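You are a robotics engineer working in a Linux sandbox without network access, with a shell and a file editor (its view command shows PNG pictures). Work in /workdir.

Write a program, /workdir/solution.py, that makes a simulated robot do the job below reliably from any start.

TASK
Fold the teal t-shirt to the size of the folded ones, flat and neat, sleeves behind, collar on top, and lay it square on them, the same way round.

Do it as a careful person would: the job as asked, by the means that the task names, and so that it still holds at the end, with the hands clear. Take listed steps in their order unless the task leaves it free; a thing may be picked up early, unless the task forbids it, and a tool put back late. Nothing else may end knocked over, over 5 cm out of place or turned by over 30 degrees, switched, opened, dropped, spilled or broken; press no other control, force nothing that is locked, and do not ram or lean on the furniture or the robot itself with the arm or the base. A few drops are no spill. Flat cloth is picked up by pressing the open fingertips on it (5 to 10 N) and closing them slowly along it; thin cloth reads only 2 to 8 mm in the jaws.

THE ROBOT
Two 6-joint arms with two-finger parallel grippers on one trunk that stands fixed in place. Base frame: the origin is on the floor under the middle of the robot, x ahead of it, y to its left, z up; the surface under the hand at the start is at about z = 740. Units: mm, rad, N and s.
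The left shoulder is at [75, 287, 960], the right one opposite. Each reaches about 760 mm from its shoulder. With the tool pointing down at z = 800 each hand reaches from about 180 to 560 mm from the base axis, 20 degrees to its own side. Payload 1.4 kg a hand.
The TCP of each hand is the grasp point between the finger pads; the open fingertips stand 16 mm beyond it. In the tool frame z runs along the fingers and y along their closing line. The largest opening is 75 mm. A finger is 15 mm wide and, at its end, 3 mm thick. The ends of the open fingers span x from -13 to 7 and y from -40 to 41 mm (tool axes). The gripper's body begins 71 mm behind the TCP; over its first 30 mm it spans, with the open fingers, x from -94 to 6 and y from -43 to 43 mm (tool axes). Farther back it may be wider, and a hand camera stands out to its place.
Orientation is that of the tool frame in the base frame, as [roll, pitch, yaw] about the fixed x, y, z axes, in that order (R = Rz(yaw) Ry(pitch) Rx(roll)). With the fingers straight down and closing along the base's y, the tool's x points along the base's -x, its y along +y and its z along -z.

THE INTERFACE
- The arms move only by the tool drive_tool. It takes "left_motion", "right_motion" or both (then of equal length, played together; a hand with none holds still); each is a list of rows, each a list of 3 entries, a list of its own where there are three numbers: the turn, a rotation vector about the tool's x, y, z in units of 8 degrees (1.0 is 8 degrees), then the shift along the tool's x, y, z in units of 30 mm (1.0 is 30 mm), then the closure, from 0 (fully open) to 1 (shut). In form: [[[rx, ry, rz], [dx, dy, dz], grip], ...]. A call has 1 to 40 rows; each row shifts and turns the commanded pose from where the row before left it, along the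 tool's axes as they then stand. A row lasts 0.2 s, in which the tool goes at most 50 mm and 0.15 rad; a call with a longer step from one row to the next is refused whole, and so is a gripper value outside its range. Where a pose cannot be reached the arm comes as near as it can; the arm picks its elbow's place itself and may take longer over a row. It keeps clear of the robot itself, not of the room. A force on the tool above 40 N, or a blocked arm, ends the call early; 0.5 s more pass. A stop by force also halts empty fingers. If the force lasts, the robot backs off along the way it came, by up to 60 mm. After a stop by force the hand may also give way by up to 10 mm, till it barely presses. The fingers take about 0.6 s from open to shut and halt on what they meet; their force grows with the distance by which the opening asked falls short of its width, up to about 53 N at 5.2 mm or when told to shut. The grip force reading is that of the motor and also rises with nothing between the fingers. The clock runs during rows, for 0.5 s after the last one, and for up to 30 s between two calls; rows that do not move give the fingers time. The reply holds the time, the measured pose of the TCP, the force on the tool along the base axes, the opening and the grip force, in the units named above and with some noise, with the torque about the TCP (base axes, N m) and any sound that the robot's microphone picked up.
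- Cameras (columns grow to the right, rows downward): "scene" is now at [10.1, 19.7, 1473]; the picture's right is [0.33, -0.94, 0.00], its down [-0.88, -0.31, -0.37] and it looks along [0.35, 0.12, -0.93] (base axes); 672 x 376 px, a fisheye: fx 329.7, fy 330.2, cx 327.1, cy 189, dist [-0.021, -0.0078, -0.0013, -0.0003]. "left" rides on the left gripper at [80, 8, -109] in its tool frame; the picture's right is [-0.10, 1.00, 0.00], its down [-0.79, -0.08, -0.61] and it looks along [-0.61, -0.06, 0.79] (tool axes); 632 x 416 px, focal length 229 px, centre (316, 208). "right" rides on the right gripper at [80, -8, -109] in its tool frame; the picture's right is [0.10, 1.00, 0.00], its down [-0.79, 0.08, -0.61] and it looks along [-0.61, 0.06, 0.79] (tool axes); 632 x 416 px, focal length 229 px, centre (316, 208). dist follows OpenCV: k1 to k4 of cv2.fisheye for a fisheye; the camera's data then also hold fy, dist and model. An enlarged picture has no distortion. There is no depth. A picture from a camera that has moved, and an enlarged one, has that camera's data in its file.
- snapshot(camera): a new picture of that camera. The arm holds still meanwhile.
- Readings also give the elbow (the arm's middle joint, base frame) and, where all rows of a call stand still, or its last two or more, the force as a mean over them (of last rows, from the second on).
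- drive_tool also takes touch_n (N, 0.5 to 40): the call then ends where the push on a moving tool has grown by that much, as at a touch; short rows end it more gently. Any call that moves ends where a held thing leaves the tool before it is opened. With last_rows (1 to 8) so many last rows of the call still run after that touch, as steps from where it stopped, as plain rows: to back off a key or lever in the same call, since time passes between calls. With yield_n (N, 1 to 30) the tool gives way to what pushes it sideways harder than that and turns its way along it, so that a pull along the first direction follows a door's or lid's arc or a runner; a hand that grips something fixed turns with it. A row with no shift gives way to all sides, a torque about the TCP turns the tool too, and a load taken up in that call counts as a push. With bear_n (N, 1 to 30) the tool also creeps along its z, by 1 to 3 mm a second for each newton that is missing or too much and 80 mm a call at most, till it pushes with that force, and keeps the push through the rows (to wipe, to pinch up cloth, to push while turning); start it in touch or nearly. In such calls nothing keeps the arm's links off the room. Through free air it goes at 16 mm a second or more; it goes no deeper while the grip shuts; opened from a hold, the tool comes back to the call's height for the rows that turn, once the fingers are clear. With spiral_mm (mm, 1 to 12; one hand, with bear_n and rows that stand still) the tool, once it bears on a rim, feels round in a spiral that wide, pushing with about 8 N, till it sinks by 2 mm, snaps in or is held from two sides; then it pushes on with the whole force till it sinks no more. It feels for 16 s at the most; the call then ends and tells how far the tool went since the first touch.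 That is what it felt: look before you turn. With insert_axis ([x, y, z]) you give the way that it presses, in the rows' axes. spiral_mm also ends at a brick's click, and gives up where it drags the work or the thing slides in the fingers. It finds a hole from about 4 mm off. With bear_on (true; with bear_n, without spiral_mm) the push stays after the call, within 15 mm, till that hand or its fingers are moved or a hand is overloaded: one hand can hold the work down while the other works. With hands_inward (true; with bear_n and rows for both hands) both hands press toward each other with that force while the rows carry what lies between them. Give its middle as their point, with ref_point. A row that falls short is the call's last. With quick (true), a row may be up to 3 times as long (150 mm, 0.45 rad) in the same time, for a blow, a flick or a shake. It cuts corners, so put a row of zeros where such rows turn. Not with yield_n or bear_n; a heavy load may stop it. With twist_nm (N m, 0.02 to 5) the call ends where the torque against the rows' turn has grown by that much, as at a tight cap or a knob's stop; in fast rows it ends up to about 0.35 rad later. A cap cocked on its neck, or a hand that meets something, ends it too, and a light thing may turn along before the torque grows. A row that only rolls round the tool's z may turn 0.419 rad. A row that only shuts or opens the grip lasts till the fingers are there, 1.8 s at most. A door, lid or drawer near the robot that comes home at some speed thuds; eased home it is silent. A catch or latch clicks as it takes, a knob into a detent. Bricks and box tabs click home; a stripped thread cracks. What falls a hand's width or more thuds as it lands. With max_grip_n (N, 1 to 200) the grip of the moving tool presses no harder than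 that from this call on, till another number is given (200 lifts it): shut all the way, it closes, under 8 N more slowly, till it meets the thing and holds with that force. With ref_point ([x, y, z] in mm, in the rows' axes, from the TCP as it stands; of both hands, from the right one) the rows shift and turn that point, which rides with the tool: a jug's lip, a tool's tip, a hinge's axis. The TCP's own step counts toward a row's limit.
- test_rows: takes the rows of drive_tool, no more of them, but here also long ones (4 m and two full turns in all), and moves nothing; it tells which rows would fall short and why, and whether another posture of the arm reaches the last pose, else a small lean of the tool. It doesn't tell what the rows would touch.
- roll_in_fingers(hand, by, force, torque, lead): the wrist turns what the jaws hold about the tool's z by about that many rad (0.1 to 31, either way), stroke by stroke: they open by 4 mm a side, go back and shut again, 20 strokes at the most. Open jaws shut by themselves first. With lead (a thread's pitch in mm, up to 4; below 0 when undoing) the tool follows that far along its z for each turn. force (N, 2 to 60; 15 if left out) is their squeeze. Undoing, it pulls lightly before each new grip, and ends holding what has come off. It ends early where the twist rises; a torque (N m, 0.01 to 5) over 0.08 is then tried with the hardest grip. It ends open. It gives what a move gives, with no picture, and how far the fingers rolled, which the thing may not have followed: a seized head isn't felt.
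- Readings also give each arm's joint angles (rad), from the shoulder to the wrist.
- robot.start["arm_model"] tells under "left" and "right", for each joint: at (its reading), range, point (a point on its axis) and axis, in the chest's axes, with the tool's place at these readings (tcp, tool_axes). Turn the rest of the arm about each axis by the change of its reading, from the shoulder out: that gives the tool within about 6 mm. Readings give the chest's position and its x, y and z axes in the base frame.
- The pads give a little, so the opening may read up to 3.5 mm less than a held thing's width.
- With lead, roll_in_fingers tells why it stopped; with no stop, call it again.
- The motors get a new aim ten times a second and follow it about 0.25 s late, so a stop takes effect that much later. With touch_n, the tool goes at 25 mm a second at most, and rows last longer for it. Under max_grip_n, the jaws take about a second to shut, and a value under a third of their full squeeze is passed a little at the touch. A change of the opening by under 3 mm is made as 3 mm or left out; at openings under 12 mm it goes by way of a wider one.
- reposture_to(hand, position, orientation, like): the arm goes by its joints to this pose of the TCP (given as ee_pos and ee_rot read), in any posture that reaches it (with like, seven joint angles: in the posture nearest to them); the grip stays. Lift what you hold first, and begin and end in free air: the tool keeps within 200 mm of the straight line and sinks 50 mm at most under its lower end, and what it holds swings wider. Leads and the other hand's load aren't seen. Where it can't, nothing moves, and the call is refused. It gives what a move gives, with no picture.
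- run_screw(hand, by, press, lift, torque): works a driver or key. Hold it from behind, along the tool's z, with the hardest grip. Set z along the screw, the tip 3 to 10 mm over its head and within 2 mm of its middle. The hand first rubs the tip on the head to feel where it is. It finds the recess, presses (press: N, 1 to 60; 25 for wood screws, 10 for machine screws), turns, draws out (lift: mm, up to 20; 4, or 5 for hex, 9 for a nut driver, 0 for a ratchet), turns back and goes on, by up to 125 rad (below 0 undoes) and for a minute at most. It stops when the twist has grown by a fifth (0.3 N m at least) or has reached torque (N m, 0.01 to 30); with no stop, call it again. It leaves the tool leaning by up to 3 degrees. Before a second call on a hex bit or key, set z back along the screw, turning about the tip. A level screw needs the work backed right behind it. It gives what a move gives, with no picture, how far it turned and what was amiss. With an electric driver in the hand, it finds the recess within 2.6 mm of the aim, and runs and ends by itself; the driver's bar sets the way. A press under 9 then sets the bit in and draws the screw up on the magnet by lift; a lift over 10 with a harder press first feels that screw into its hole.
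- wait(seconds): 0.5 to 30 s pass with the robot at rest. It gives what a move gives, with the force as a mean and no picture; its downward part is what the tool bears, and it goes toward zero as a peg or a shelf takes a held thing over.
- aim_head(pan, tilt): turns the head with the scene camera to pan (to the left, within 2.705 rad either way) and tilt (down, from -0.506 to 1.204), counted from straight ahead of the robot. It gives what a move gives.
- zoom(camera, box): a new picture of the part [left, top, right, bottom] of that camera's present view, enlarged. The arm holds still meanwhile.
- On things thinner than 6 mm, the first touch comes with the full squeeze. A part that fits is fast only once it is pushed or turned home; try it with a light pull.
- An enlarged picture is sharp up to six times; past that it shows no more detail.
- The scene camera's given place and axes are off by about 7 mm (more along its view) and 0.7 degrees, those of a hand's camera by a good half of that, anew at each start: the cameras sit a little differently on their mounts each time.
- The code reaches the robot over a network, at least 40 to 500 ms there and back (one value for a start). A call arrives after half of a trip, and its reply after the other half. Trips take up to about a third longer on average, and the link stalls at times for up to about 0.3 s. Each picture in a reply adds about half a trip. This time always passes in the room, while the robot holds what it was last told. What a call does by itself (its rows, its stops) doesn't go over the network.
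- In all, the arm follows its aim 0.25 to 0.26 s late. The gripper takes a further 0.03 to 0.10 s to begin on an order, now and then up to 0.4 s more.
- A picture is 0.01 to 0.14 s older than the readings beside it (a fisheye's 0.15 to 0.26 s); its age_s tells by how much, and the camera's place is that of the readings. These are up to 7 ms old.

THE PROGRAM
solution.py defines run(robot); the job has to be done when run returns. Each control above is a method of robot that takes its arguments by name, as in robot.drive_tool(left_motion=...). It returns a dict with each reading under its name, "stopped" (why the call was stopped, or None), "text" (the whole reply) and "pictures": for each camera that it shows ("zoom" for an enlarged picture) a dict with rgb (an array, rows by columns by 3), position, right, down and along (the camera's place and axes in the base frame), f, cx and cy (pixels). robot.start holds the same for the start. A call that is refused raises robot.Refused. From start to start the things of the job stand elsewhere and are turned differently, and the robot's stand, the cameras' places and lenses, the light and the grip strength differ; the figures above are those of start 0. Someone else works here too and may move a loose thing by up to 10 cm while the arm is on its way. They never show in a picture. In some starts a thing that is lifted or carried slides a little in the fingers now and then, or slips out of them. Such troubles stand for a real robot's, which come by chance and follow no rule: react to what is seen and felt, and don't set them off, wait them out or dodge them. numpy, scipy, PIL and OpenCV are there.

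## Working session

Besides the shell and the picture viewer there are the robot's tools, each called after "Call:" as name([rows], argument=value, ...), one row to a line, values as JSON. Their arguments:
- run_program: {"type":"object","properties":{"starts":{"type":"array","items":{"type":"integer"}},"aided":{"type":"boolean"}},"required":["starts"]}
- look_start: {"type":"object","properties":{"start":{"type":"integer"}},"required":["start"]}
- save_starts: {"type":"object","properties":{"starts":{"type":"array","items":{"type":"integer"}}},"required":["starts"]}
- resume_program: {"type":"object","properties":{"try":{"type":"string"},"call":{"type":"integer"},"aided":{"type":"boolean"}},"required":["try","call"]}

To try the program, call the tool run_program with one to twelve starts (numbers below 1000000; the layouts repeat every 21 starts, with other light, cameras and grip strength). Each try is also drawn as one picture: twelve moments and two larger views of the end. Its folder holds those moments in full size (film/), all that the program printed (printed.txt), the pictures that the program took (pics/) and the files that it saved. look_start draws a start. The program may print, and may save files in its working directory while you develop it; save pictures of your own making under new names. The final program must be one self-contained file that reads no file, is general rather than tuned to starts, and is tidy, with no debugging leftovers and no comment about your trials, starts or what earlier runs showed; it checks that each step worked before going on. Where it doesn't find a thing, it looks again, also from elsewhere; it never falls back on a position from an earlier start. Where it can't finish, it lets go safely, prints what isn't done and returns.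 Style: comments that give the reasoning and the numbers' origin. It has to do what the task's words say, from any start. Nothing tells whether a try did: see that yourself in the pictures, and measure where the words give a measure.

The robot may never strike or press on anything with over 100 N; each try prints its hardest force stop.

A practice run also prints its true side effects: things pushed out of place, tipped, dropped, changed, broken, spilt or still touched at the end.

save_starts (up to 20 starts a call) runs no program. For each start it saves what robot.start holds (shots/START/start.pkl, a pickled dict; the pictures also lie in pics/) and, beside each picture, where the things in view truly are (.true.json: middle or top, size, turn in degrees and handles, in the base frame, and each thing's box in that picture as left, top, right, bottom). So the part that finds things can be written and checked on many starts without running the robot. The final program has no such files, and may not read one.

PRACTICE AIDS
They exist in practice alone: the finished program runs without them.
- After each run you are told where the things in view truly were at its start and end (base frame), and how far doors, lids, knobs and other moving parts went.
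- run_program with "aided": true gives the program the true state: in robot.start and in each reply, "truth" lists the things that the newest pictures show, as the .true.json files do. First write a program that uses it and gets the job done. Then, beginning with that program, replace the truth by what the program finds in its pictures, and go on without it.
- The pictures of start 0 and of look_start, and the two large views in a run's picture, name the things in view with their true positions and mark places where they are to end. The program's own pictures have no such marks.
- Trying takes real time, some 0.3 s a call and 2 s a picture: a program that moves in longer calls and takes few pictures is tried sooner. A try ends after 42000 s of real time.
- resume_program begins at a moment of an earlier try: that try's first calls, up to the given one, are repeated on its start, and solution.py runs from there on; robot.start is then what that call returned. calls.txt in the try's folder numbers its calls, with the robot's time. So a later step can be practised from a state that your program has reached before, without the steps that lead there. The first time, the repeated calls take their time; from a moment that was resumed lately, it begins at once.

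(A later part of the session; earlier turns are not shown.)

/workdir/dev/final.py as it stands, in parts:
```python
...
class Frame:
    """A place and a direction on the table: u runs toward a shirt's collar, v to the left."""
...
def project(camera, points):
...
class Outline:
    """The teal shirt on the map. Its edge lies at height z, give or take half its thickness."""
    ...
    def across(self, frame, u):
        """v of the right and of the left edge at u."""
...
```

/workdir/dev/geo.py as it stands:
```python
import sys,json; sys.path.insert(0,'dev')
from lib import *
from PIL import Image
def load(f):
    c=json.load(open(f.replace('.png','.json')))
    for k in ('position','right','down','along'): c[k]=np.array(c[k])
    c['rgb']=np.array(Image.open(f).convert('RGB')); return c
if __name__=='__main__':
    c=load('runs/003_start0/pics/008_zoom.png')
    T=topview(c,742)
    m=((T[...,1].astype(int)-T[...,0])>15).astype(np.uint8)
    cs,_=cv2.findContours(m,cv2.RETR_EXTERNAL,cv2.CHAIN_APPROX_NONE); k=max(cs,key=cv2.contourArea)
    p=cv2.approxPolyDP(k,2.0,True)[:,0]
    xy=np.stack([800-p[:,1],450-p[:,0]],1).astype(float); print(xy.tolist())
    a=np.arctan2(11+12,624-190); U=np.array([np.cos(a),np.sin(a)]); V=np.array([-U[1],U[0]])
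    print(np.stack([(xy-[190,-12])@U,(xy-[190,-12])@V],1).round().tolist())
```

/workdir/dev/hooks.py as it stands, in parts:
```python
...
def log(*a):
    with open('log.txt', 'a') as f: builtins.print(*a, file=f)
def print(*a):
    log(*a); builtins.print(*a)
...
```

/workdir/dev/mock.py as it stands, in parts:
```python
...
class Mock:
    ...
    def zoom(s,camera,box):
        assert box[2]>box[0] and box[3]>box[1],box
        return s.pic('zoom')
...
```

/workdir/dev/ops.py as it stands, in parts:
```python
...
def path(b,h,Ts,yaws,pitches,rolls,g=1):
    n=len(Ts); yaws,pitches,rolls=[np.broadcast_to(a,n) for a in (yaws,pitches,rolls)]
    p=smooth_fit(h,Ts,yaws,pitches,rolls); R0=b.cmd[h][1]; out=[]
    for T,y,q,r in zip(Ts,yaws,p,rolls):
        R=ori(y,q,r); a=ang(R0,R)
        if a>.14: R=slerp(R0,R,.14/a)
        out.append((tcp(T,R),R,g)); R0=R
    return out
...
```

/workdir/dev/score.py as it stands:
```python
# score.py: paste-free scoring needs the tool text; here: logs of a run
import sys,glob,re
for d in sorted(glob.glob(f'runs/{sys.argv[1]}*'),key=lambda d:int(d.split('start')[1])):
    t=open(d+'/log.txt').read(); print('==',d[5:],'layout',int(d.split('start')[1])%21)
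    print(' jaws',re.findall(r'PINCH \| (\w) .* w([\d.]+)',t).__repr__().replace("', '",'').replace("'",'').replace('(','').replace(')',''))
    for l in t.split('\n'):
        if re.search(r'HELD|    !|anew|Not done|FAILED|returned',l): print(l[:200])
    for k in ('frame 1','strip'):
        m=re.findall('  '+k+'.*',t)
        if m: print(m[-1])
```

Call:
run_program(starts=[777,778,779,781,782,784,786,787,792,793,796,797])

```text
start 777: the program ran to its end; ended at 228 s after 105 calls; force stops 0; side effects: none; picture: runs/043_start777/film.png
truly, at the start (base frame, mm): teal t-shirt middle [421.0, 0.0, 742.0], its own corners (two of the hem, then the upper outer ends) [[199.0, -178.0, 742.0], [181.0, 154.0, 742.0], [523.0, 258.0, 743.0], [549.0, -246.0, 743.0]], the middle of its top edge [624.0, 11.0, 742.0], 100% lying open; folded white t-shirt middle [336.0, -409.0, 771.0], turned -73.0 degrees; folded yellow t-shirt middle [346.0, -398.0, 750.0], turned -75.0 degrees
truly, at the end (base frame, mm): teal t-shirt middle [344.0, -424.0, 795.0], its own corners (two of the hem, then the upper outer ends) [[441.0, -393.0, 791.0], [448.0, -452.0, 785.0], [393.0, -367.0, 802.0], [394.0, -469.0, 797.0]], the middle of its top edge [451.0, -391.0, 787.0], 26% lying open; folded white t-shirt middle [355.0, -417.0, 771.0], turned -81.0 degrees; folded yellow t-shirt middle [366.0, -406.0, 750.0], turned -84.0 degrees
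Folded to [224. 188.] mm on a pile of [227. 189.] mm; near, right, far and left edge stand out by [-2.  7. -1. -8.] mm.
Done.

start 778: the program ran to its end; ended at 201 s after 102 calls; force stops 0; side effects: none; picture: runs/043_start778/film.png
truly, at the start (base frame, mm): teal t-shirt middle [421.0, 50.0, 742.0], its own corners (two of the hem, then the upper outer ends) [[199.0, -128.0, 742.0], [181.0, 205.0, 742.0], [523.0, 309.0, 743.0], [549.0, -196.0, 743.0]], the middle of its top edge [624.0, 61.0, 742.0], 100% lying open; folded white t-shirt middle [289.0, -291.0, 771.0], turned -93.0 degrees; folded yellow t-shirt middle [299.0, -290.0, 750.0], turned -95.0 degrees
truly, at the end (base frame, mm): teal t-shirt middle [293.0, -298.0, 798.0], its own corners (two of the hem, then the upper outer ends) [[362.0, -297.0, 796.0], [374.0, -277.0, 795.0], [351.0, -228.0, 788.0], [344.0, -357.0, 804.0]], the middle of its top edge [407.0, -291.0, 796.0], 24% lying open; folded white t-shirt middle [304.0, -289.0, 771.0], turned -93.0 degrees; folded yellow t-shirt middle [311.0, -288.0, 750.0], turned -96.0 degrees
Folded to [222. 178.] mm on a pile of [222. 183.] mm; near, right, far and left edge stand out by [-1.  4.  0. -9.] mm.
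Done.

start 779: the program ran to its end; ended at 217 s after 100 calls; force stops 0; side effects: none; picture: runs/043_start779/film.png
truly, at the start (base frame, mm): teal t-shirt middle [421.0, 0.0, 742.0], its own corners (two of the hem, then the upper outer ends) [[199.0, -178.0, 742.0], [181.0, 155.0, 742.0], [523.0, 259.0, 743.0], [549.0, -246.0, 743.0]], the middle of its top edge [624.0, 11.0, 742.0], 100% lying open; folded white t-shirt middle [340.0, -376.0, 771.0], turned -108.0 degrees; folded yellow t-shirt middle [350.0, -374.0, 750.0], turned -111.0 degrees
truly, at the end (base frame, mm): teal t-shirt middle [348.0, -392.0, 795.0], its own corners (two of the hem, then the upper outer ends) [[454.0, -352.0, 785.0], [430.0, -422.0, 789.0], [409.0, -356.0, 798.0], [402.0, -439.0, 804.0]], the middle of its top edge [454.0, -407.0, 772.0], 27% lying open; folded white t-shirt middle [334.0, -384.0, 771.0], turned -97.0 degrees; folded yellow t-shirt middle [345.0, -388.0, 750.0], turned -100.0 degrees
Folded to [233. 197.] mm on a pile of [232. 189.] mm; near, right, far and left edge stand out by [-22.  10.  22.  -2.] mm.
Done.

start 781: the program ran to its end; ended at 224 s after 106 calls; force stops 0; side effects: none; picture: runs/043_start781/film.png
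truly, at the start (base frame, mm): teal t-shirt middle [501.0, 118.0, 742.0], its own corners (two of the hem, then the upper outer ends) [[291.0, -75.0, 742.0], [252.0, 256.0, 742.0], [586.0, 382.0, 743.0], [644.0, -119.0, 743.0]], the middle of its top edge [702.0, 142.0, 742.0], 100% lying open; folded white t-shirt middle [415.0, -307.0, 771.0], turned -93.0 degrees; folded yellow t-shirt middle [425.0, -307.0, 750.0], turned -96.0 degrees
truly, at the end (base frame, mm): teal t-shirt middle [411.0, -317.0, 797.0], its own corners (two of the hem, then the upper outer ends) [[528.0, -282.0, 791.0], [508.0, -386.0, 786.0], [459.0, -292.0, 797.0], [461.0, -364.0, 798.0]], the middle of its top edge [518.0, -320.0, 792.0], 26% lying open; folded white t-shirt middle [412.0, -319.0, 771.0], turned -93.0 degrees; folded yellow t-shirt middle [422.0, -319.0, 750.0], turned -96.0 degrees
Folded to [238. 200.] mm on a pile of [231. 187.] mm; near, right, far and left edge stand out by [-9.  5. 17.  8.] mm.
Done.

start 782: the program ran to its end; ended at 232 s after 120 calls; force stops 0; side effects: none; picture: runs/043_start782/film.png
truly, at the start (base frame, mm): teal t-shirt middle [421.0, -50.0, 742.0], its own corners (two of the hem, then the upper outer ends) [[199.0, -228.0, 742.0], [181.0, 104.0, 742.0], [523.0, 208.0, 743.0], [549.0, -296.0, 743.0]], the middle of its top edge [624.0, -39.0, 742.0], 100% lying open; folded white t-shirt middle [306.0, -453.0, 771.0], turned -75.0 degrees; folded yellow t-shirt middle [316.0, -441.0, 750.0], turned -78.0 degrees
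truly, at the end (base frame, mm): teal t-shirt middle [309.0, -464.0, 797.0], its own corners (two of the hem, then the upper outer ends) [[381.0, -373.0, 786.0], [387.0, -424.0, 786.0], [335.0, -392.0, 794.0], [375.0, -509.0, 798.0]], the middle of its top edge [420.0, -434.0, 783.0], 26% lying open; folded white t-shirt middle [312.0, -459.0, 771.0], turned -74.0 degrees; folded yellow t-shirt middle [320.0, -449.0, 750.0], turned -76.0 degrees
Folded to [224. 196.] mm on a pile of [230. 188.] mm; near, right, far and left edge stand out by [-11.  -0.   5.   9.] mm.
Done.

start 784: the program ran to its end; ended at 263 s after 107 calls; force stops 0; side effects: none; picture: runs/043_start784/film.png
truly, at the start (base frame, mm): teal t-shirt middle [527.0, 132.0, 742.0], its own corners (two of the hem, then the upper outer ends) [[305.0, -46.0, 742.0], [287.0, 286.0, 742.0], [629.0, 390.0, 743.0], [655.0, -114.0, 743.0]], the middle of its top edge [730.0, 143.0, 742.0], 100% lying open; folded white t-shirt middle [458.0, -290.0, 771.0], turned -103.0 degrees; folded yellow t-shirt middle [468.0, -291.0, 750.0], turned -105.0 degrees
truly, at the end (base frame, mm): teal t-shirt middle [455.0, -299.0, 795.0], its own corners (two of the hem, then the upper outer ends) [[545.0, -282.0, 792.0], [553.0, -333.0, 785.0], [510.0, -270.0, 798.0], [505.0, -356.0, 801.0]], the middle of its top edge [565.0, -294.0, 783.0], 26% lying open; folded white t-shirt middle [459.0, -302.0, 771.0], turned -99.0 degrees; folded yellow t-shirt middle [468.0, -306.0, 750.0], turned -102.0 degrees
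Folded to [233. 192.] mm on a pile of [230. 188.] mm; near, right, far and left edge stand out by [-14.  -5.  16.   9.] mm.
Done.

start 786: the program ran to its end; ended at 225 s after 105 calls; force stops 0; side effects: none; picture: runs/043_start786/film.png
truly, at the start (base frame, mm): teal t-shirt middle [521.0, 51.0, 742.0], its own corners (two of the hem, then the upper outer ends) [[299.0, -128.0, 742.0], [281.0, 205.0, 742.0], [623.0, 309.0, 743.0], [649.0, -195.0, 743.0]], the middle of its top edge [724.0, 61.0, 742.0], 100% lying open; folded white t-shirt middle [481.0, -329.0, 771.0], turned -103.0 degrees; folded yellow t-shirt middle [491.0, -330.0, 750.0], turned -106.0 degrees
truly, at the end (base frame, mm): teal t-shirt middle [462.0, -347.0, 798.0], its own corners (two of the hem, then the upper outer ends) [[572.0, -339.0, 788.0], [564.0, -360.0, 783.0], [513.0, -312.0, 796.0], [482.0, -402.0, 797.0]], the middle of its top edge [570.0, -348.0, 792.0], 23% lying open; folded white t-shirt middle [472.0, -332.0, 771.0], turned -102.0 degrees; folded yellow t-shirt middle [482.0, -336.0, 750.0], turned -104.0 degrees
Folded to [232. 172.] mm on a pile of [229. 187.] mm; near, right, far and left edge stand out by [-11.   8.  14. -23.] mm.
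Done.

start 787: the program ran to its end; ended at 245 s after 109 calls; force stops 0; side effects: none; picture: runs/043_start787/film.png
truly, at the start (base frame, mm): teal t-shirt middle [506.0, 126.0, 742.0], its own corners (two of the hem, then the upper outer ends) [[300.0, -71.0, 742.0], [253.0, 258.0, 742.0], [584.0, 392.0, 743.0], [655.0, -108.0, 743.0]], the middle of its top edge [707.0, 155.0, 742.0], 100% lying open; folded white t-shirt middle [467.0, -352.0, 771.0], turned -88.0 degrees; folded yellow t-shirt middle [477.0, -348.0, 750.0], turned -91.0 degrees
truly, at the end (base frame, mm): teal t-shirt middle [453.0, -364.0, 797.0], its own corners (two of the hem, then the upper outer ends) [[530.0, -338.0, 792.0], [547.0, -372.0, 791.0], [503.0, -356.0, 791.0], [495.0, -424.0, 802.0]], the middle of its top edge [569.0, -352.0, 783.0], 26% lying open; folded white t-shirt middle [475.0, -363.0, 771.0], turned -89.0 degrees; folded yellow t-shirt middle [485.0, -360.0, 750.0], turned -91.0 degrees
Folded to [226. 187.] mm on a pile of [225. 188.] mm; near, right, far and left edge stand out by [-1. -5.  2.  4.] mm.
Done.

start 792: the program ran to its end; ended at 236 s after 109 calls; force stops 0; side effects: none; picture: runs/043_start792/film.png
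truly, at the start (base frame, mm): teal t-shirt middle [465.0, -51.0, 742.0], its own corners (two of the hem, then the upper outer ends) [[241.0, -227.0, 742.0], [227.0, 105.0, 742.0], [568.0, 206.0, 743.0], [591.0, -298.0, 743.0]], the middle of its top edge [668.0, -42.0, 742.0], 100% lying open; folded white t-shirt middle [362.0, -482.0, 771.0], turned -77.0 degrees; folded yellow t-shirt middle [373.0, -470.0, 750.0], turned -80.0 degrees
truly, at the end (base frame, mm): teal t-shirt middle [388.0, -491.0, 799.0], its own corners (two of the hem, then the upper outer ends) [[471.0, -476.0, 786.0], [474.0, -492.0, 790.0], [439.0, -442.0, 794.0], [445.0, -541.0, 806.0]], the middle of its top edge [499.0, -477.0, 784.0], 25% lying open; folded white t-shirt middle [385.0, -488.0, 771.0], turned -82.0 degrees; folded yellow t-shirt middle [397.0, -478.0, 750.0], turned -85.0 degrees
Folded to [231. 182.] mm on a pile of [231. 186.] mm; near, right, far and left edge stand out by [-13.   2.  14.  -6.] mm.
Done.

start 793: the program ran to its end; ended at 234 s after 110 calls; force stops 0; side effects: none; picture: runs/043_start793/film.png
truly, at the start (base frame, mm): teal t-shirt middle [471.0, 0.0, 742.0], its own corners (two of the hem, then the upper outer ends) [[249.0, -178.0, 742.0], [231.0, 154.0, 742.0], [573.0, 258.0, 743.0], [599.0, -246.0, 743.0]], the middle of its top edge [674.0, 11.0, 742.0], 100% lying open; folded white t-shirt middle [381.0, -400.0, 771.0], turned -85.0 degrees; folded yellow t-shirt middle [393.0, -392.0, 750.0], turned -87.0 degrees
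truly, at the end (base frame, mm): teal t-shirt middle [380.0, -394.0, 797.0], its own corners (two of the hem, then the upper outer ends) [[480.0, -372.0, 787.0], [465.0, -393.0, 787.0], [450.0, -341.0, 794.0], [425.0, -452.0, 805.0]], the middle of its top edge [489.0, -374.0, 783.0], 25% lying open; folded white t-shirt middle [381.0, -393.0, 771.0], turned -87.0 degrees; folded yellow t-shirt middle [392.0, -388.0, 750.0], turned -90.0 degrees
Folded to [223. 184.] mm on a pile of [230. 188.] mm; near, right, far and left edge stand out by [-11.  -4.   4.  -0.] mm.
Done.

start 796: the program ran to its end; ended at 250 s after 109 calls; force stops 0; side effects: none; picture: runs/043_start796/film.png
truly, at the start (base frame, mm): teal t-shirt middle [416.0, -50.0, 742.0], its own corners (two of the hem, then the upper outer ends) [[199.0, -235.0, 742.0], [172.0, 97.0, 742.0], [510.0, 210.0, 743.0], [551.0, -293.0, 743.0]], the middle of its top edge [618.0, -34.0, 742.0], 100% lying open; folded white t-shirt middle [324.0, -491.0, 771.0], turned -79.0 degrees; folded yellow t-shirt middle [335.0, -479.0, 750.0], turned -82.0 degrees
truly, at the end (base frame, mm): teal t-shirt middle [351.0, -493.0, 796.0], its own corners (two of the hem, then the upper outer ends) [[446.0, -473.0, 789.0], [449.0, -487.0, 790.0], [394.0, -428.0, 794.0], [402.0, -530.0, 800.0]], the middle of its top edge [454.0, -461.0, 793.0], 26% lying open; folded white t-shirt middle [356.0, -490.0, 771.0], turned -77.0 degrees; folded yellow t-shirt middle [367.0, -480.0, 750.0], turned -80.0 degrees
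Folded to [219. 193.] mm on a pile of [227. 188.] mm; near, right, far and left edge stand out by [-10.   5.   1.   0.] mm.
Done.

start 797: the program ran to its end; ended at 245 s after 115 calls; force stops 0; side effects: none; picture: runs/043_start797/film.png
truly, at the start (base frame, mm): teal t-shirt middle [463.0, 42.0, 742.0], its own corners (two of the hem, then the upper outer ends) [[241.0, -137.0, 742.0], [223.0, 196.0, 742.0], [564.0, 301.0, 743.0], [592.0, -203.0, 743.0]], the middle of its top edge [666.0, 54.0, 742.0], 100% lying open; folded white t-shirt middle [341.0, -385.0, 771.0], turned -108.0 degrees; folded yellow t-shirt middle [350.0, -384.0, 750.0], turned -110.0 degrees
truly, at the end (base frame, mm): teal t-shirt middle [325.0, -391.0, 798.0], its own corners (two of the hem, then the upper outer ends) [[417.0, -369.0, 787.0], [426.0, -435.0, 786.0], [362.0, -355.0, 794.0], [356.0, -451.0, 802.0]], the middle of its top edge [435.0, -421.0, 783.0], 26% lying open; folded white t-shirt middle [338.0, -392.0, 771.0], turned -100.0 degrees; folded yellow t-shirt middle [348.0, -395.0, 750.0], turned -102.0 degrees
Folded to [226. 191.] mm on a pile of [229. 187.] mm; near, right, far and left edge stand out by [-3. -2.  0.  7.] mm.
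Done.
```

```bash
cd /workdir && python3 dev/over.py 043 6 1.1 faults 797 && cp pics/sheet.png pics/sheetA.png; python3 dev/score.py 043 | grep -v "^    !" | cut -c1-150
```

```text
(726, 1914, 3)
== 043_start777 layout 0
 jaws [l3.0, r2.5, l3.5, r4.2, l8.2, r7.0, r75.0]
  HELD [8.7 3.5] -13.6
  HELD [-4.8 -1.5] -3.3
  returned True [ 344.8 -414.9    0. ] 7 home [ 329.6 -408.2    0. ]
  frame 1 [193.1 -38.1   0. ] 2.5 164.5 v [-56. 165.] [-66. 165.] [-72. 170.]
  strip [627.5  17.7   0. ] 3.7 v [-80.  80.] [-82.  82.] [-83.  84.] [-82.  83.] [-80.  79.] sun [[-137.    -1.9]]
== 043_start778 layout 1
 jaws [l2.1, r4.2, l3.8, r4.6, l6.5, r6.9, r59.6]
  HELD [25.8 19.2] -11.1
  HELD [ 6.  -5.1] 3.3
  returned True [ 304.6 -293.7    0. ] -2 home [ 291.  -295.9    0. ]
  frame 1 [205.5  -6.2   0. ] 4.1 161.5 v [-70. 162.] [-73. 162.] [-76. 145.]
  strip [621.8  27.5   0. ] 7.6 v [-69.  72.] [-74.  74.] [-75.  75.] [-80.  81.] [-83.  84.] sun [[-126.2   -3.3]]
== 043_start779 layout 2
 jaws [l3.2, r2.9, l3.2, r4.3, l6.8, r6.5, r74.9]
  HELD [ 7.  -4.7] 0.2
  returned True [ 335.7 -381.3    0. ] -6 home [ 341.1 -370.7    0. ]
  frame 1 [200.8 -31.5   0. ] 3.4 167.0 v [-68. 167.] [-74. 167.] [-77. 187.]
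  strip [636.1   5.4   0. ] 2.6 v [-88.  90.] [-89.  88.] [-88.  87.] [-86.  87.] [-85.  88.] sun [[-133.7    0.1]]
== 043_start781 layout 4
 jaws [l3.4, r2.6, l5.4, r4.8, l5.4, r7.0, r74.2]
  HELD [4.9 1.8] -4.1
  returned True [ 409.3 -314.5    0. ] -3 home [ 412.2 -303.2    0. ]
  frame 1 [208.2  11.6   0. ] 6.0 166.4 v [-67. 167.] [-65. 166.] [-69. 190.]
  strip [649.6  24.4   0. ] 5.4 v [-87.  89.] [-88.  87.] [-86.  86.] [-83.  84.] [-81.  81.] sun [[-142.     0.7]]
== 043_start782 layout 5
 jaws [l2.9, r4.2, l4.4, r3.9, l7.8, r6.8, r74.6, r59.5]
  HELD [13.7 18.8] -4.4
  HELD [7.7 7. ] 0.2
  returned True [ 307.4 -459.8    0. ] 17 home [ 302.5 -454.7    0. ]
  frame 1 [213.2 -31.7   0. ] 8.1 165.3 v [-67. 166.] [-71. 165.] [-78. 141.]
  strip [617.5  20.7   0. ] 6.5 v [-79.  83.] [-81.  79.] [-81.  82.] [-83.  84.] [-83.  82.] sun [[-137.1   -5. ]]
== 043_start784 layout 7
 jaws [l5.0, r2.9, l3.8, r3.8, l6.4, r6.2, r74.9]
  HELD [5.9 4.1] 4.8
  returned True [ 449.7 -314.     0. ] -4 home [ 454.9 -297.6    0. ]
  frame 1 [244.7  20.    0. ] 0.6 165.7 v [-62. 166.] [-67. 166.] [-68. 204.]
  strip [702.3  13.5   0. ] 2.5 v [-83.  81.] [-84.  84.] [-84.  85.] [-82.  83.] [-81.  81.] sun [[-134.9    3. ]]
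== 043_start786 layout 9
 jaws [l2.3, r4.9, l3.6, r5.3, l7.0, r7.4, r74.9]
  HELD [15.3  8.9] -14.3
  HELD [-0.2 -4.8] 6.3
  returned True [ 470.1 -338.6    0. ] -9 home [ 484.2 -332.2    0. ]
  frame 1 [245.8   1.1   0. ] 2.7 165.8 v [-62. 166.] [-68. 166.] [-68. 208.]
  strip [715.4  29.3   0. ] 5.6 v [-78.  77.] [-79.  79.] [-80.  80.] [-78.  89.] [-79.  78.] sun [[-139.    -1.1]]
== 043_start787 layout 10
 jaws [l2.3, r4.1, l3.2, r3.5, l6.7, r6.4, r74.8]
  HELD [ 4.4 12.7] 8.1
  HELD [-1.8  6. ] 10.9
  returned True [ 462.9 -364.6    0. ] 5 home [ 460.1 -352.6    0. ]
  frame 1 [240.3  15.7   0. ] 7.2 163.6 v [-67. 164.] [-72. 164.] [-69. 190.]
  strip [696.   15.6   0. ] 4.1 v [-83.  84.] [-84.  83.] [-83.  81.] [-82.  83.] [-80.  82.] sun [[-134.3    1.6]]
== 043_start792 layout 15
 jaws [l2.7, r4.9, l4.9, r4.9, l6.8, r6.8, r74.9]
  HELD [ 8.9 -3.9] -1.3
  HELD [ 7.7 -4.9] -1.8
  returned True [ 378.4 -482.3    0. ] 7 home [ 356.9 -477.2    0. ]
  frame 1 [206.8 -41.5   0. ] 6.6 163.6 v [-63. 164.] [-68. 164.] [-73. 191.]
  strip [641.7  14.7   0. ] 4.2 v [-78.  75.] [-79.  80.] [-80.  79.] [-79.  87.] [-79.  79.] sun [[-134.1   -5.9]]
== 043_start793 layout 16
 jaws [l2.2, r4.8, l3.7, r4.8, l7.0, r7.8, r75.1]
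  HELD [11.1 12.5] -4.3
  HELD [4.  4.1] -0.7
  returned True [ 383.1 -392.8    0. ] 2 home [ 381.6 -401.2    0. ]
  frame 1 [205.5 -19.6   0. ] 3.7 163.6 v [-71. 164.] [-72. 164.] [-75. 194.]
  strip [653.8  29.4   0. ] 7.0 v [-80.  80.] [-79.  79.] [-79.  79.] [-79.  82.] [-81.  79.] sun [[-130.4   -2.8]]
== 043_start796 layout 19
 jaws [l2.3, r2.0, l2.6, r5.0, l7.9, r7.6, r74.9]
  HELD [16.5  6.9] -5.6
  HELD [3.  3.5] -4.4
  returned True [ 336.4 -502.3    0. ] 13 home [ 309.1 -503.3    0. ]
  frame 1 [204.9 -33.9   0. ] 8.4 163.8 v [-73. 164.] [-75. 164.] [-76. 110.]
  strip [600.4  40.4   0. ] 11.1 v [-74.  74.] [-78.  79.] [-81.  80.] [-83.  84.] [-86.  83.] sun [[-130.4   -3. ]]
== 043_start797 layout 20
 jaws [l3.1, r2.4, l5.2, r4.5, l7.0, r7.3, r74.5]
  HELD [10.2 14.1] 6.8
  HELD [4.7 6.7] 9.5
  returned True [ 333.3 -383.     0. ] -8 home [ 335.7 -374.1    0. ]
  frame 1 [197.9  13.2   0. ] 2.7 165.4 v [-61. 166.] [-75. 166.] [-81. 194.]
  strip [641.9   8.4   0. ] 2.4 v [-90. 103.] [-89.  92.] [-87.  87.] [-83.  92.] [-80.  80.] sun [[-131.8  -11.9]]
```

View /workdir/pics/sheetA.png

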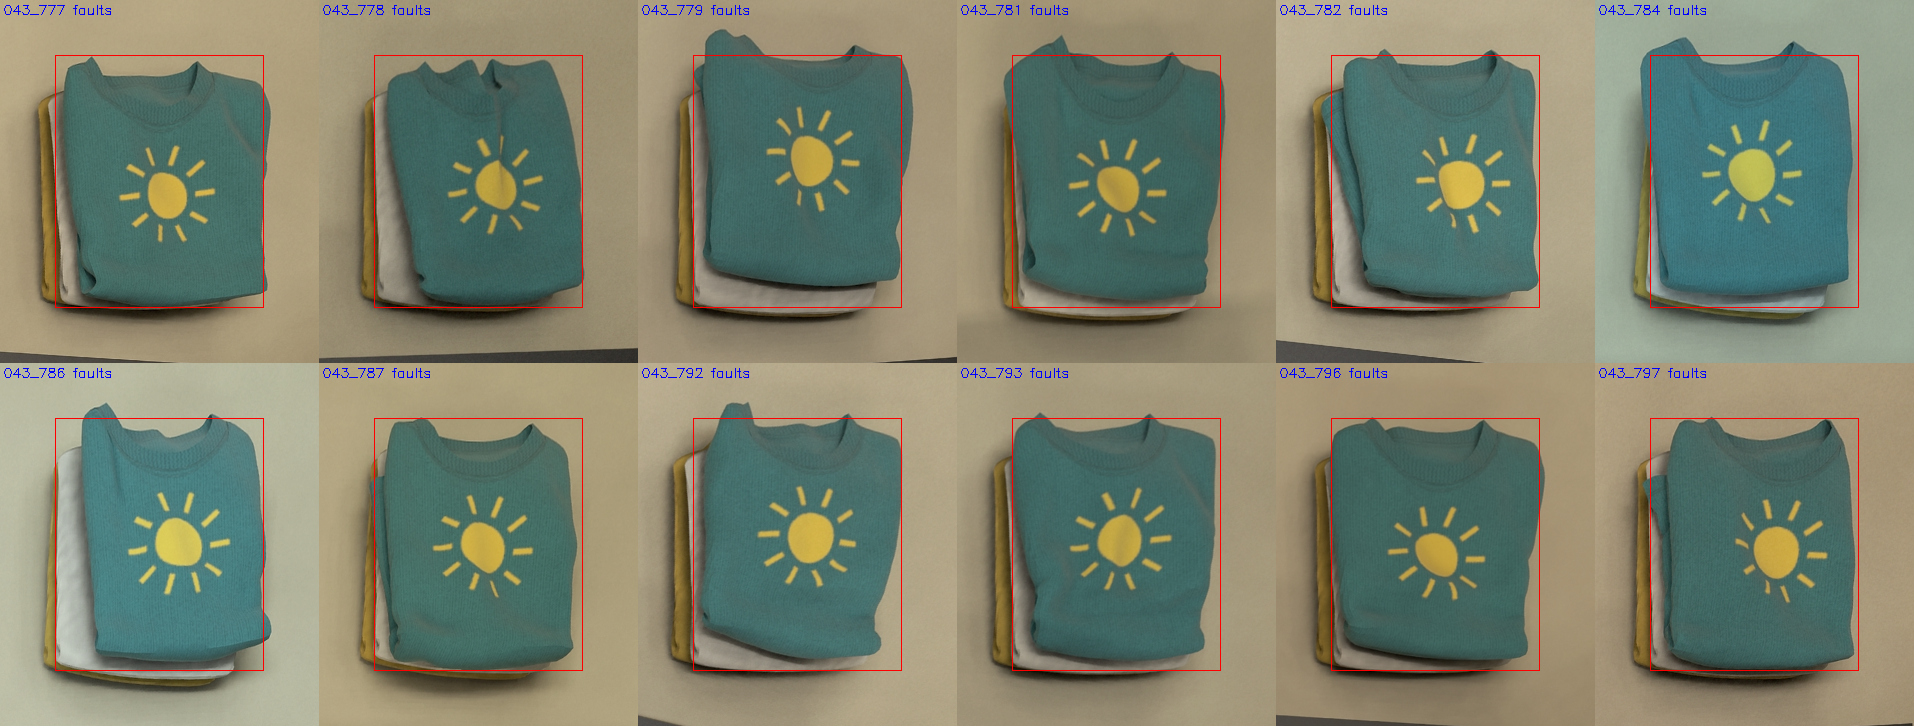

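```bash
cd /workdir && cat dev/stage.py; grep -n "PIC\|SWING" runs/043_start777/log.txt | cut -c1-170; ls runs/043_start777/pics | grep png | tr '\n' ' '
```

```text
import sys,glob,os,re; sys.path.insert(0,'dev')
from geo import load,project
import numpy as np, cv2
# usage: stage.py run cols scale tags z half : crops of the zooms that the log marks 'PIC tag n'
run,cols,sc=sys.argv[1],int(sys.argv[2]),float(sys.argv[3]); tags=sys.argv[4].split(','); z=float(sys.argv[5]); hx,hy=eval(sys.argv[6])
ims=[]
for d in sorted(glob.glob(f'runs/{run}*'),key=lambda d:(d[5:8],int(d.split('start')[1]))):
    fs=sorted(glob.glob(d+'/pics/*zoom.png')); names=re.findall(r'PIC (\S+)',open(d+'/log.txt').read())
    for t in tags:
        t,_,i=t.partition(':'); ks=[k for k,n in enumerate(names) if n==t and k<len(fs)]
        if not ks or (i not in ('','*') and not -len(ks)<=int(i)<len(ks)): continue
        for w in (ks if i=='*' else [ks[int(i or -1)]]):
            c=load(fs[w])
            def tv(x0,x1,y0,y1,sc):
                X,Y=np.meshgrid(np.arange(x1,x0,-1/sc),np.arange(y1,y0,-1/sc),indexing='ij')
                uv=project(c,np.stack([X,Y,X*0+z],-1)).astype(np.float32)
                return cv2.remap(c['rgb'],uv[...,0],uv[...,1],cv2.INTER_LINEAR),X,Y
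            im,X,Y=tv(150,800,-750,500,.3); m=im[...,1].astype(int)+im[...,2]>2.4*im[...,0]+10
            if not m.any(): continue
            x,y=round(np.percentile(X[m],[1,99]).mean()),round(np.percentile(Y[m],[1,99]).mean()); g=np.percentile(im[m][:,1],70)
            im=tv(x-hx,x+hx,y-hy,y+hy,sc)[0][:int(2*hx*sc)-1,:int(2*hy*sc)-1]; im=np.ascontiguousarray((255*(im/255.)**(np.log(.55)/np.log(g/255))).astype(np.uint8))
            cv2.putText(im,d[5:].replace('start','')+' '+t+os.path.basename(fs[w])[:3],(3,14),0,.45,(255,0,0),1); ims.append(im)
while len(ims)%cols: ims.append(ims[0]*0)
S=np.vstack([np.hstack(ims[i:i+cols]) for i in range(0,len(ims),cols)]); cv2.imwrite('pics/sheet.png',S[...,::-1]); print(S.shape)
3:PIC survey
5:PIC place_shirt
26:PIC on_settle
27:[22 t=44] SWING | l 231,-166,778 a8,-5,-28 e-2,3,-5 F-0,0,-2 w3.0 | r 521,-228,793 a2,1,10 e-2,-0,-4 F2,0,-0 w2.5
30:PIC on_settle
31:[25 t=51] SWING | l 222,-49,778 a7,-6,-27 e3,-1,-1 F-1,2,2 w3.0 | r 510,18,777 a1,9,15 e-2,-3,-5 F-5,-2,-0 w2.5
36:PIC roll_over
55:PIC on_settle
56:[46 t=100] SWING | l 233,-223,810 a1,5,-38 e-0,-0,1 F-1,3,0 w3.5 | r 544,-255,807 a-5,4,10 e-1,-0,-2 F-1,1,-0 w4.2
59:PIC on_settle
60:[49 t=107] SWING | l 246,27,790 a1,-2,-32 e-0,4,-3 F2,-1,-2 w3.5 | r 560,58,791 a-9,17,25 e-6,-3,-1 F1,2,1 w4.2
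66:PIC see_strip
76:PIC see_strip
91:PIC on_hold
98:PIC on_hold
103:PIC align
106:PIC align
111:PIC faults
113:PIC return_pile
123:PIC return_pile
000_left.png 000_right.png 000_scene.png 004_scene.png 005_zoom.png 006_zoom.png 009_left.png 020_right.png 029_zoom.png 033_zoom.png 040_zoom.png 043_left.png 053_right.png 062_zoom.png 066_zoom.png 067_left.png 068_right.png 075_scene.png 076_zoom.png 085_scene.png 086_scene.png 087_zoom.png 089_left.png 090_right.png 101_zoom.png 110_zoom.png 115_zoom.png 118_zoom.png 123_zoom.png 124_zoom.png 134_zoom.png 
```

```bash
cd /workdir && python3 - <<'E'
import sys,glob,re; sys.path.insert(0,'dev')
from geo import load,project
import numpy as np, cv2
ims=[]; sc=.9
for d in sorted(glob.glob('runs/043_*')):
    txt=open(d+'/log.txt').read()
    fs=sorted(glob.glob(d+'/pics/*zoom.png')); names=re.findall(r'PIC (\S+)',txt)
    k=names.index('see_strip')
    for w in (k-1,k):
        c=load(fs[w]); X,Y=np.meshgrid(np.arange(730,180,-1/sc),np.arange(180,-160,-1/sc),indexing='ij')
        uv=project(c,np.stack([X,Y,X*0+748],-1)).astype(np.float32); im=cv2.remap(c['rgb'],uv[...,0],uv[...,1],1)
        im=np.ascontiguousarray((255*(im/255.)**.7).astype(np.uint8)); cv2.putText(im,d[-3:],(3,14),0,.5,(255,0,0),1)
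        for y in (-100,0,100): cv2.line(im,(int((180-y)*sc),0),(int((180-y)*sc),2000),(255,0,0),1)
        ims.append(im)
S=np.vstack([np.hstack(ims[i:i+6]) for i in range(0,18,6)]); cv2.imwrite('pics/sheet.png',S[...,::-1])
E
```

```text
(no output)
```

View /workdir/pics/sheet.png

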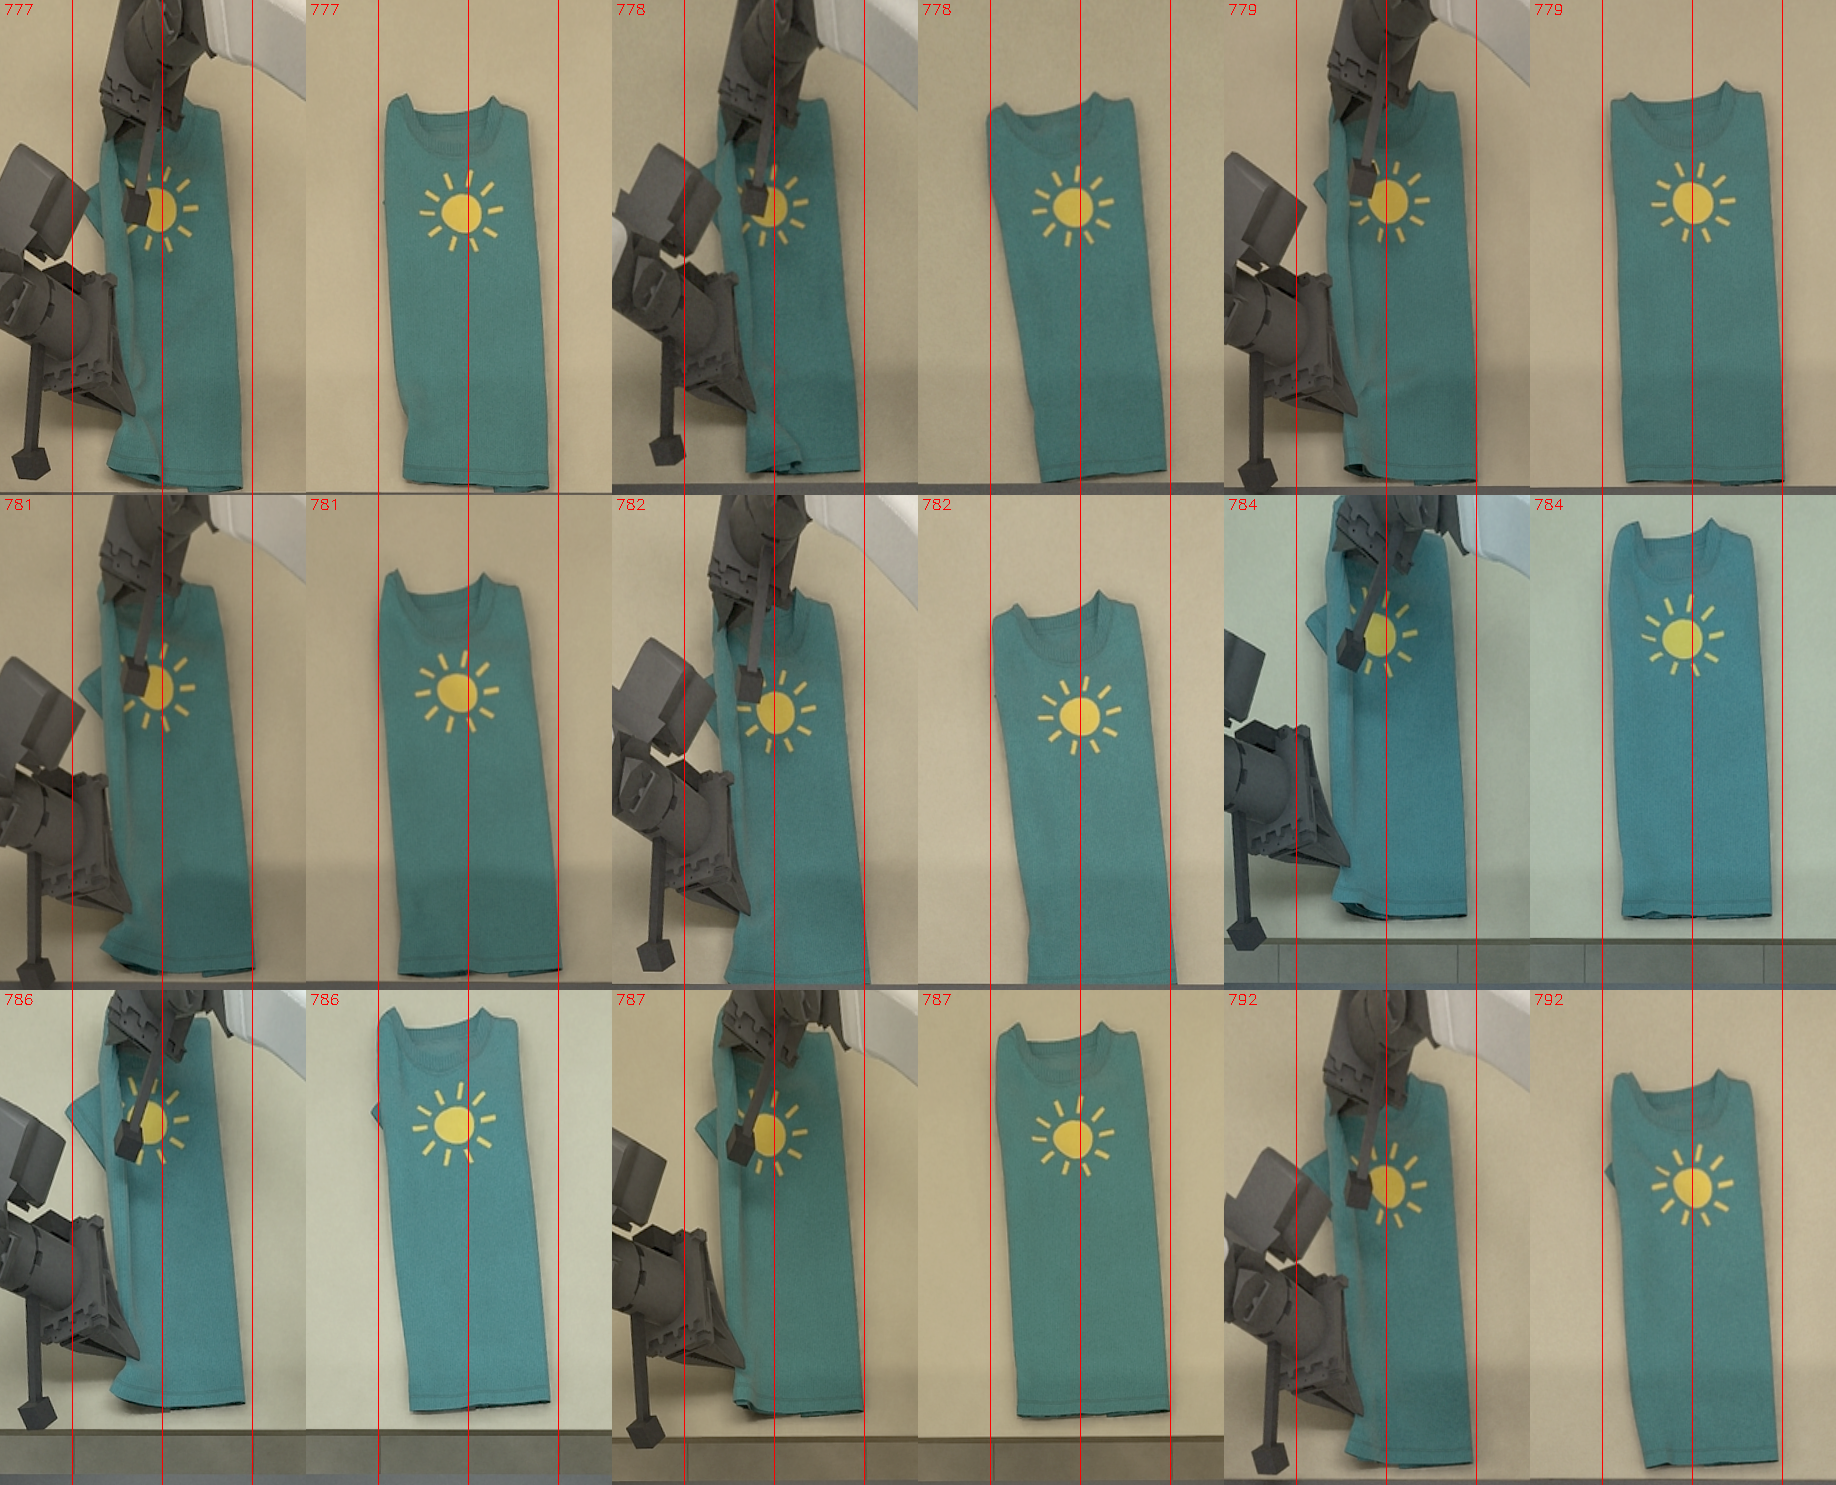

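```bash
cd /workdir && cat > dev/held.py <<'E'
import sys,glob,re; sys.path.insert(0,'dev')
from geo import load
import final as F, numpy as np
np.set_printoptions(precision=0,suppress=True,linewidth=200)
R=[]
for d in sorted(glob.glob(f'runs/{sys.argv[1]}_*')):
    txt=open(d+'/log.txt').read()
    fs=sorted(glob.glob(d+'/pics/*zoom.png')); names=re.findall(r'PIC (\S+)',txt)
    k=names.index('see_strip')
    m=re.findall(r'SWING \| l (\S+),(\S+),(\S+) a.*\| r (\S+),(\S+),(\S+) a',txt)[-1]; m=np.array(m,float)
    a,b=(F.Outline(load(fs[w]),F.CLOTH+3,10) for w in (k-1,k))
    fr=F.Frame((m[0],0),0); L=m[3]-m[0]
    us=np.array([0,.2,.35,.5,.65,.8,1])*L
    A=np.array([a.across(fr,u) for u in us]); B=np.array([b.across(fr,u) for u in us])
    hand=np.interp(us,(0,L),(m[1],m[4]))
    print(d[-3:],'held w',np.ptp(A,axis=1),'hand w',hand-A[:,0],'final',np.ptp(B,axis=1),'dR',B[:,0]-A[:,0])
    R.append([np.ptp(A,axis=1),hand-A[:,0],np.ptp(B,axis=1)])
R=np.array(R)
for n,x in (('final',R[:,2]),('final-held',R[:,2]-R[:,0]),('final-hand',R[:,2]-R[:,1])): print(n,x.mean(0),'sd',np.round(x.std(0),1).tolist())
E
python3 dev/held.py 043
```

```text
777 held w [142. 127. 131. 133. 141. 159. 135.] hand w [114. 118. 120. 122. 125. 125. 125.] final [157. 165. 167. 167. 166. 165. 160.] dR [ 0.  0. -1.  0.  1.  1. -1.]
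778 held w [124. 123. 123. 122. 132. 135. 128.] hand w [120. 122. 120. 118. 119. 118. 119.] final [144. 150. 152. 155. 159. 163. 166.] dR [0. 1. 0. 0. 0. 0. 0.]
779 held w [146. 147. 154. 156. 155. 162. 144.] hand w [126. 131. 134. 136. 136. 138. 140.] final [177. 177. 177. 175. 173. 172. 172.] dR [-1.  0.  0.  0. -1.  0.  0.]
781 held w [159. 146. 147. 145. 142. 165. 134.] hand w [127. 128. 127. 125. 123. 122. 121.] final [175. 177. 175. 173. 171. 169. 165.] dR [-1. -1.  0.  0. -1.  1.  2.]
782 held w [145. 135. 136. 135. 140. 151. 139.] hand w [130. 129. 128. 127. 127. 127. 127.] final [158. 164. 164. 164. 165. 169. 166.] dR [-1. -1. -1. -1.  0.  0.  2.]
784 held w [147. 146. 146. 143. 141. 159. 136.] hand w [119. 121. 122. 122. 122. 122. 121.] final [164. 168. 168. 168. 165. 165. 161.] dR [ 1.  1.  1. -1. -1.  0. -1.]
786 held w [142. 130. 131. 131. 132. 163. 126.] hand w [119. 117. 117. 115. 112. 111. 108.] final [156. 158. 160. 160. 158. 163. 157.] dR [ 0.  0.  0.  0. -1.  0. -1.]
787 held w [142. 145. 144. 143. 141. 160. 136.] hand w [125. 125. 125. 125. 125. 125. 123.] final [167. 167. 167. 165. 165. 166. 163.] dR [ 0.  0. -1. -1. -1.  0. -1.]
792 held w [132. 129. 131. 136. 135. 156. 137.] hand w [124. 125. 125. 126. 126. 127. 127.] final [155. 159. 160. 158. 157. 163. 158.] dR [ 1.  1.  0. -1. -1.  0.  0.]
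793 held w [130. 126. 125. 129. 131. 146. 129.] hand w [126. 124. 122. 120. 118. 116. 117.] final [162. 161. 161. 160. 162. 162. 161.] dR [ 1.  1.  0.  0. -1.  0.  0.]
796 held w [140. 137. 137. 134. 140. 142. 131.] hand w [139. 136. 133. 130. 126. 123. 120.] final [158. 162. 165. 168. 168. 172. 170.] dR [ 1.  0.  0.  0. -1.  0.  0.]
797 held w [164. 145. 151. 150. 153. 174. 137.] hand w [126. 129. 130. 128. 128. 129. 129.] final [192. 182. 177. 173. 169. 177. 161.] dR [-1.  0.  0. -1. -1.  0.  0.]
final [164. 166. 166. 166. 165. 167. 163.] sd [12.1, 8.7, 7.2, 6.1, 4.9, 4.5, 4.4]
final-held [21. 30. 28. 27. 25. 11. 29.] sd [6.4, 5.0, 4.3, 4.9, 4.1, 9.4, 5.2]
final-hand [39. 40. 41. 41. 41. 44. 40.] sd [12.4, 8.0, 5.7, 4.5, 4.1, 5.0, 6.4]
```

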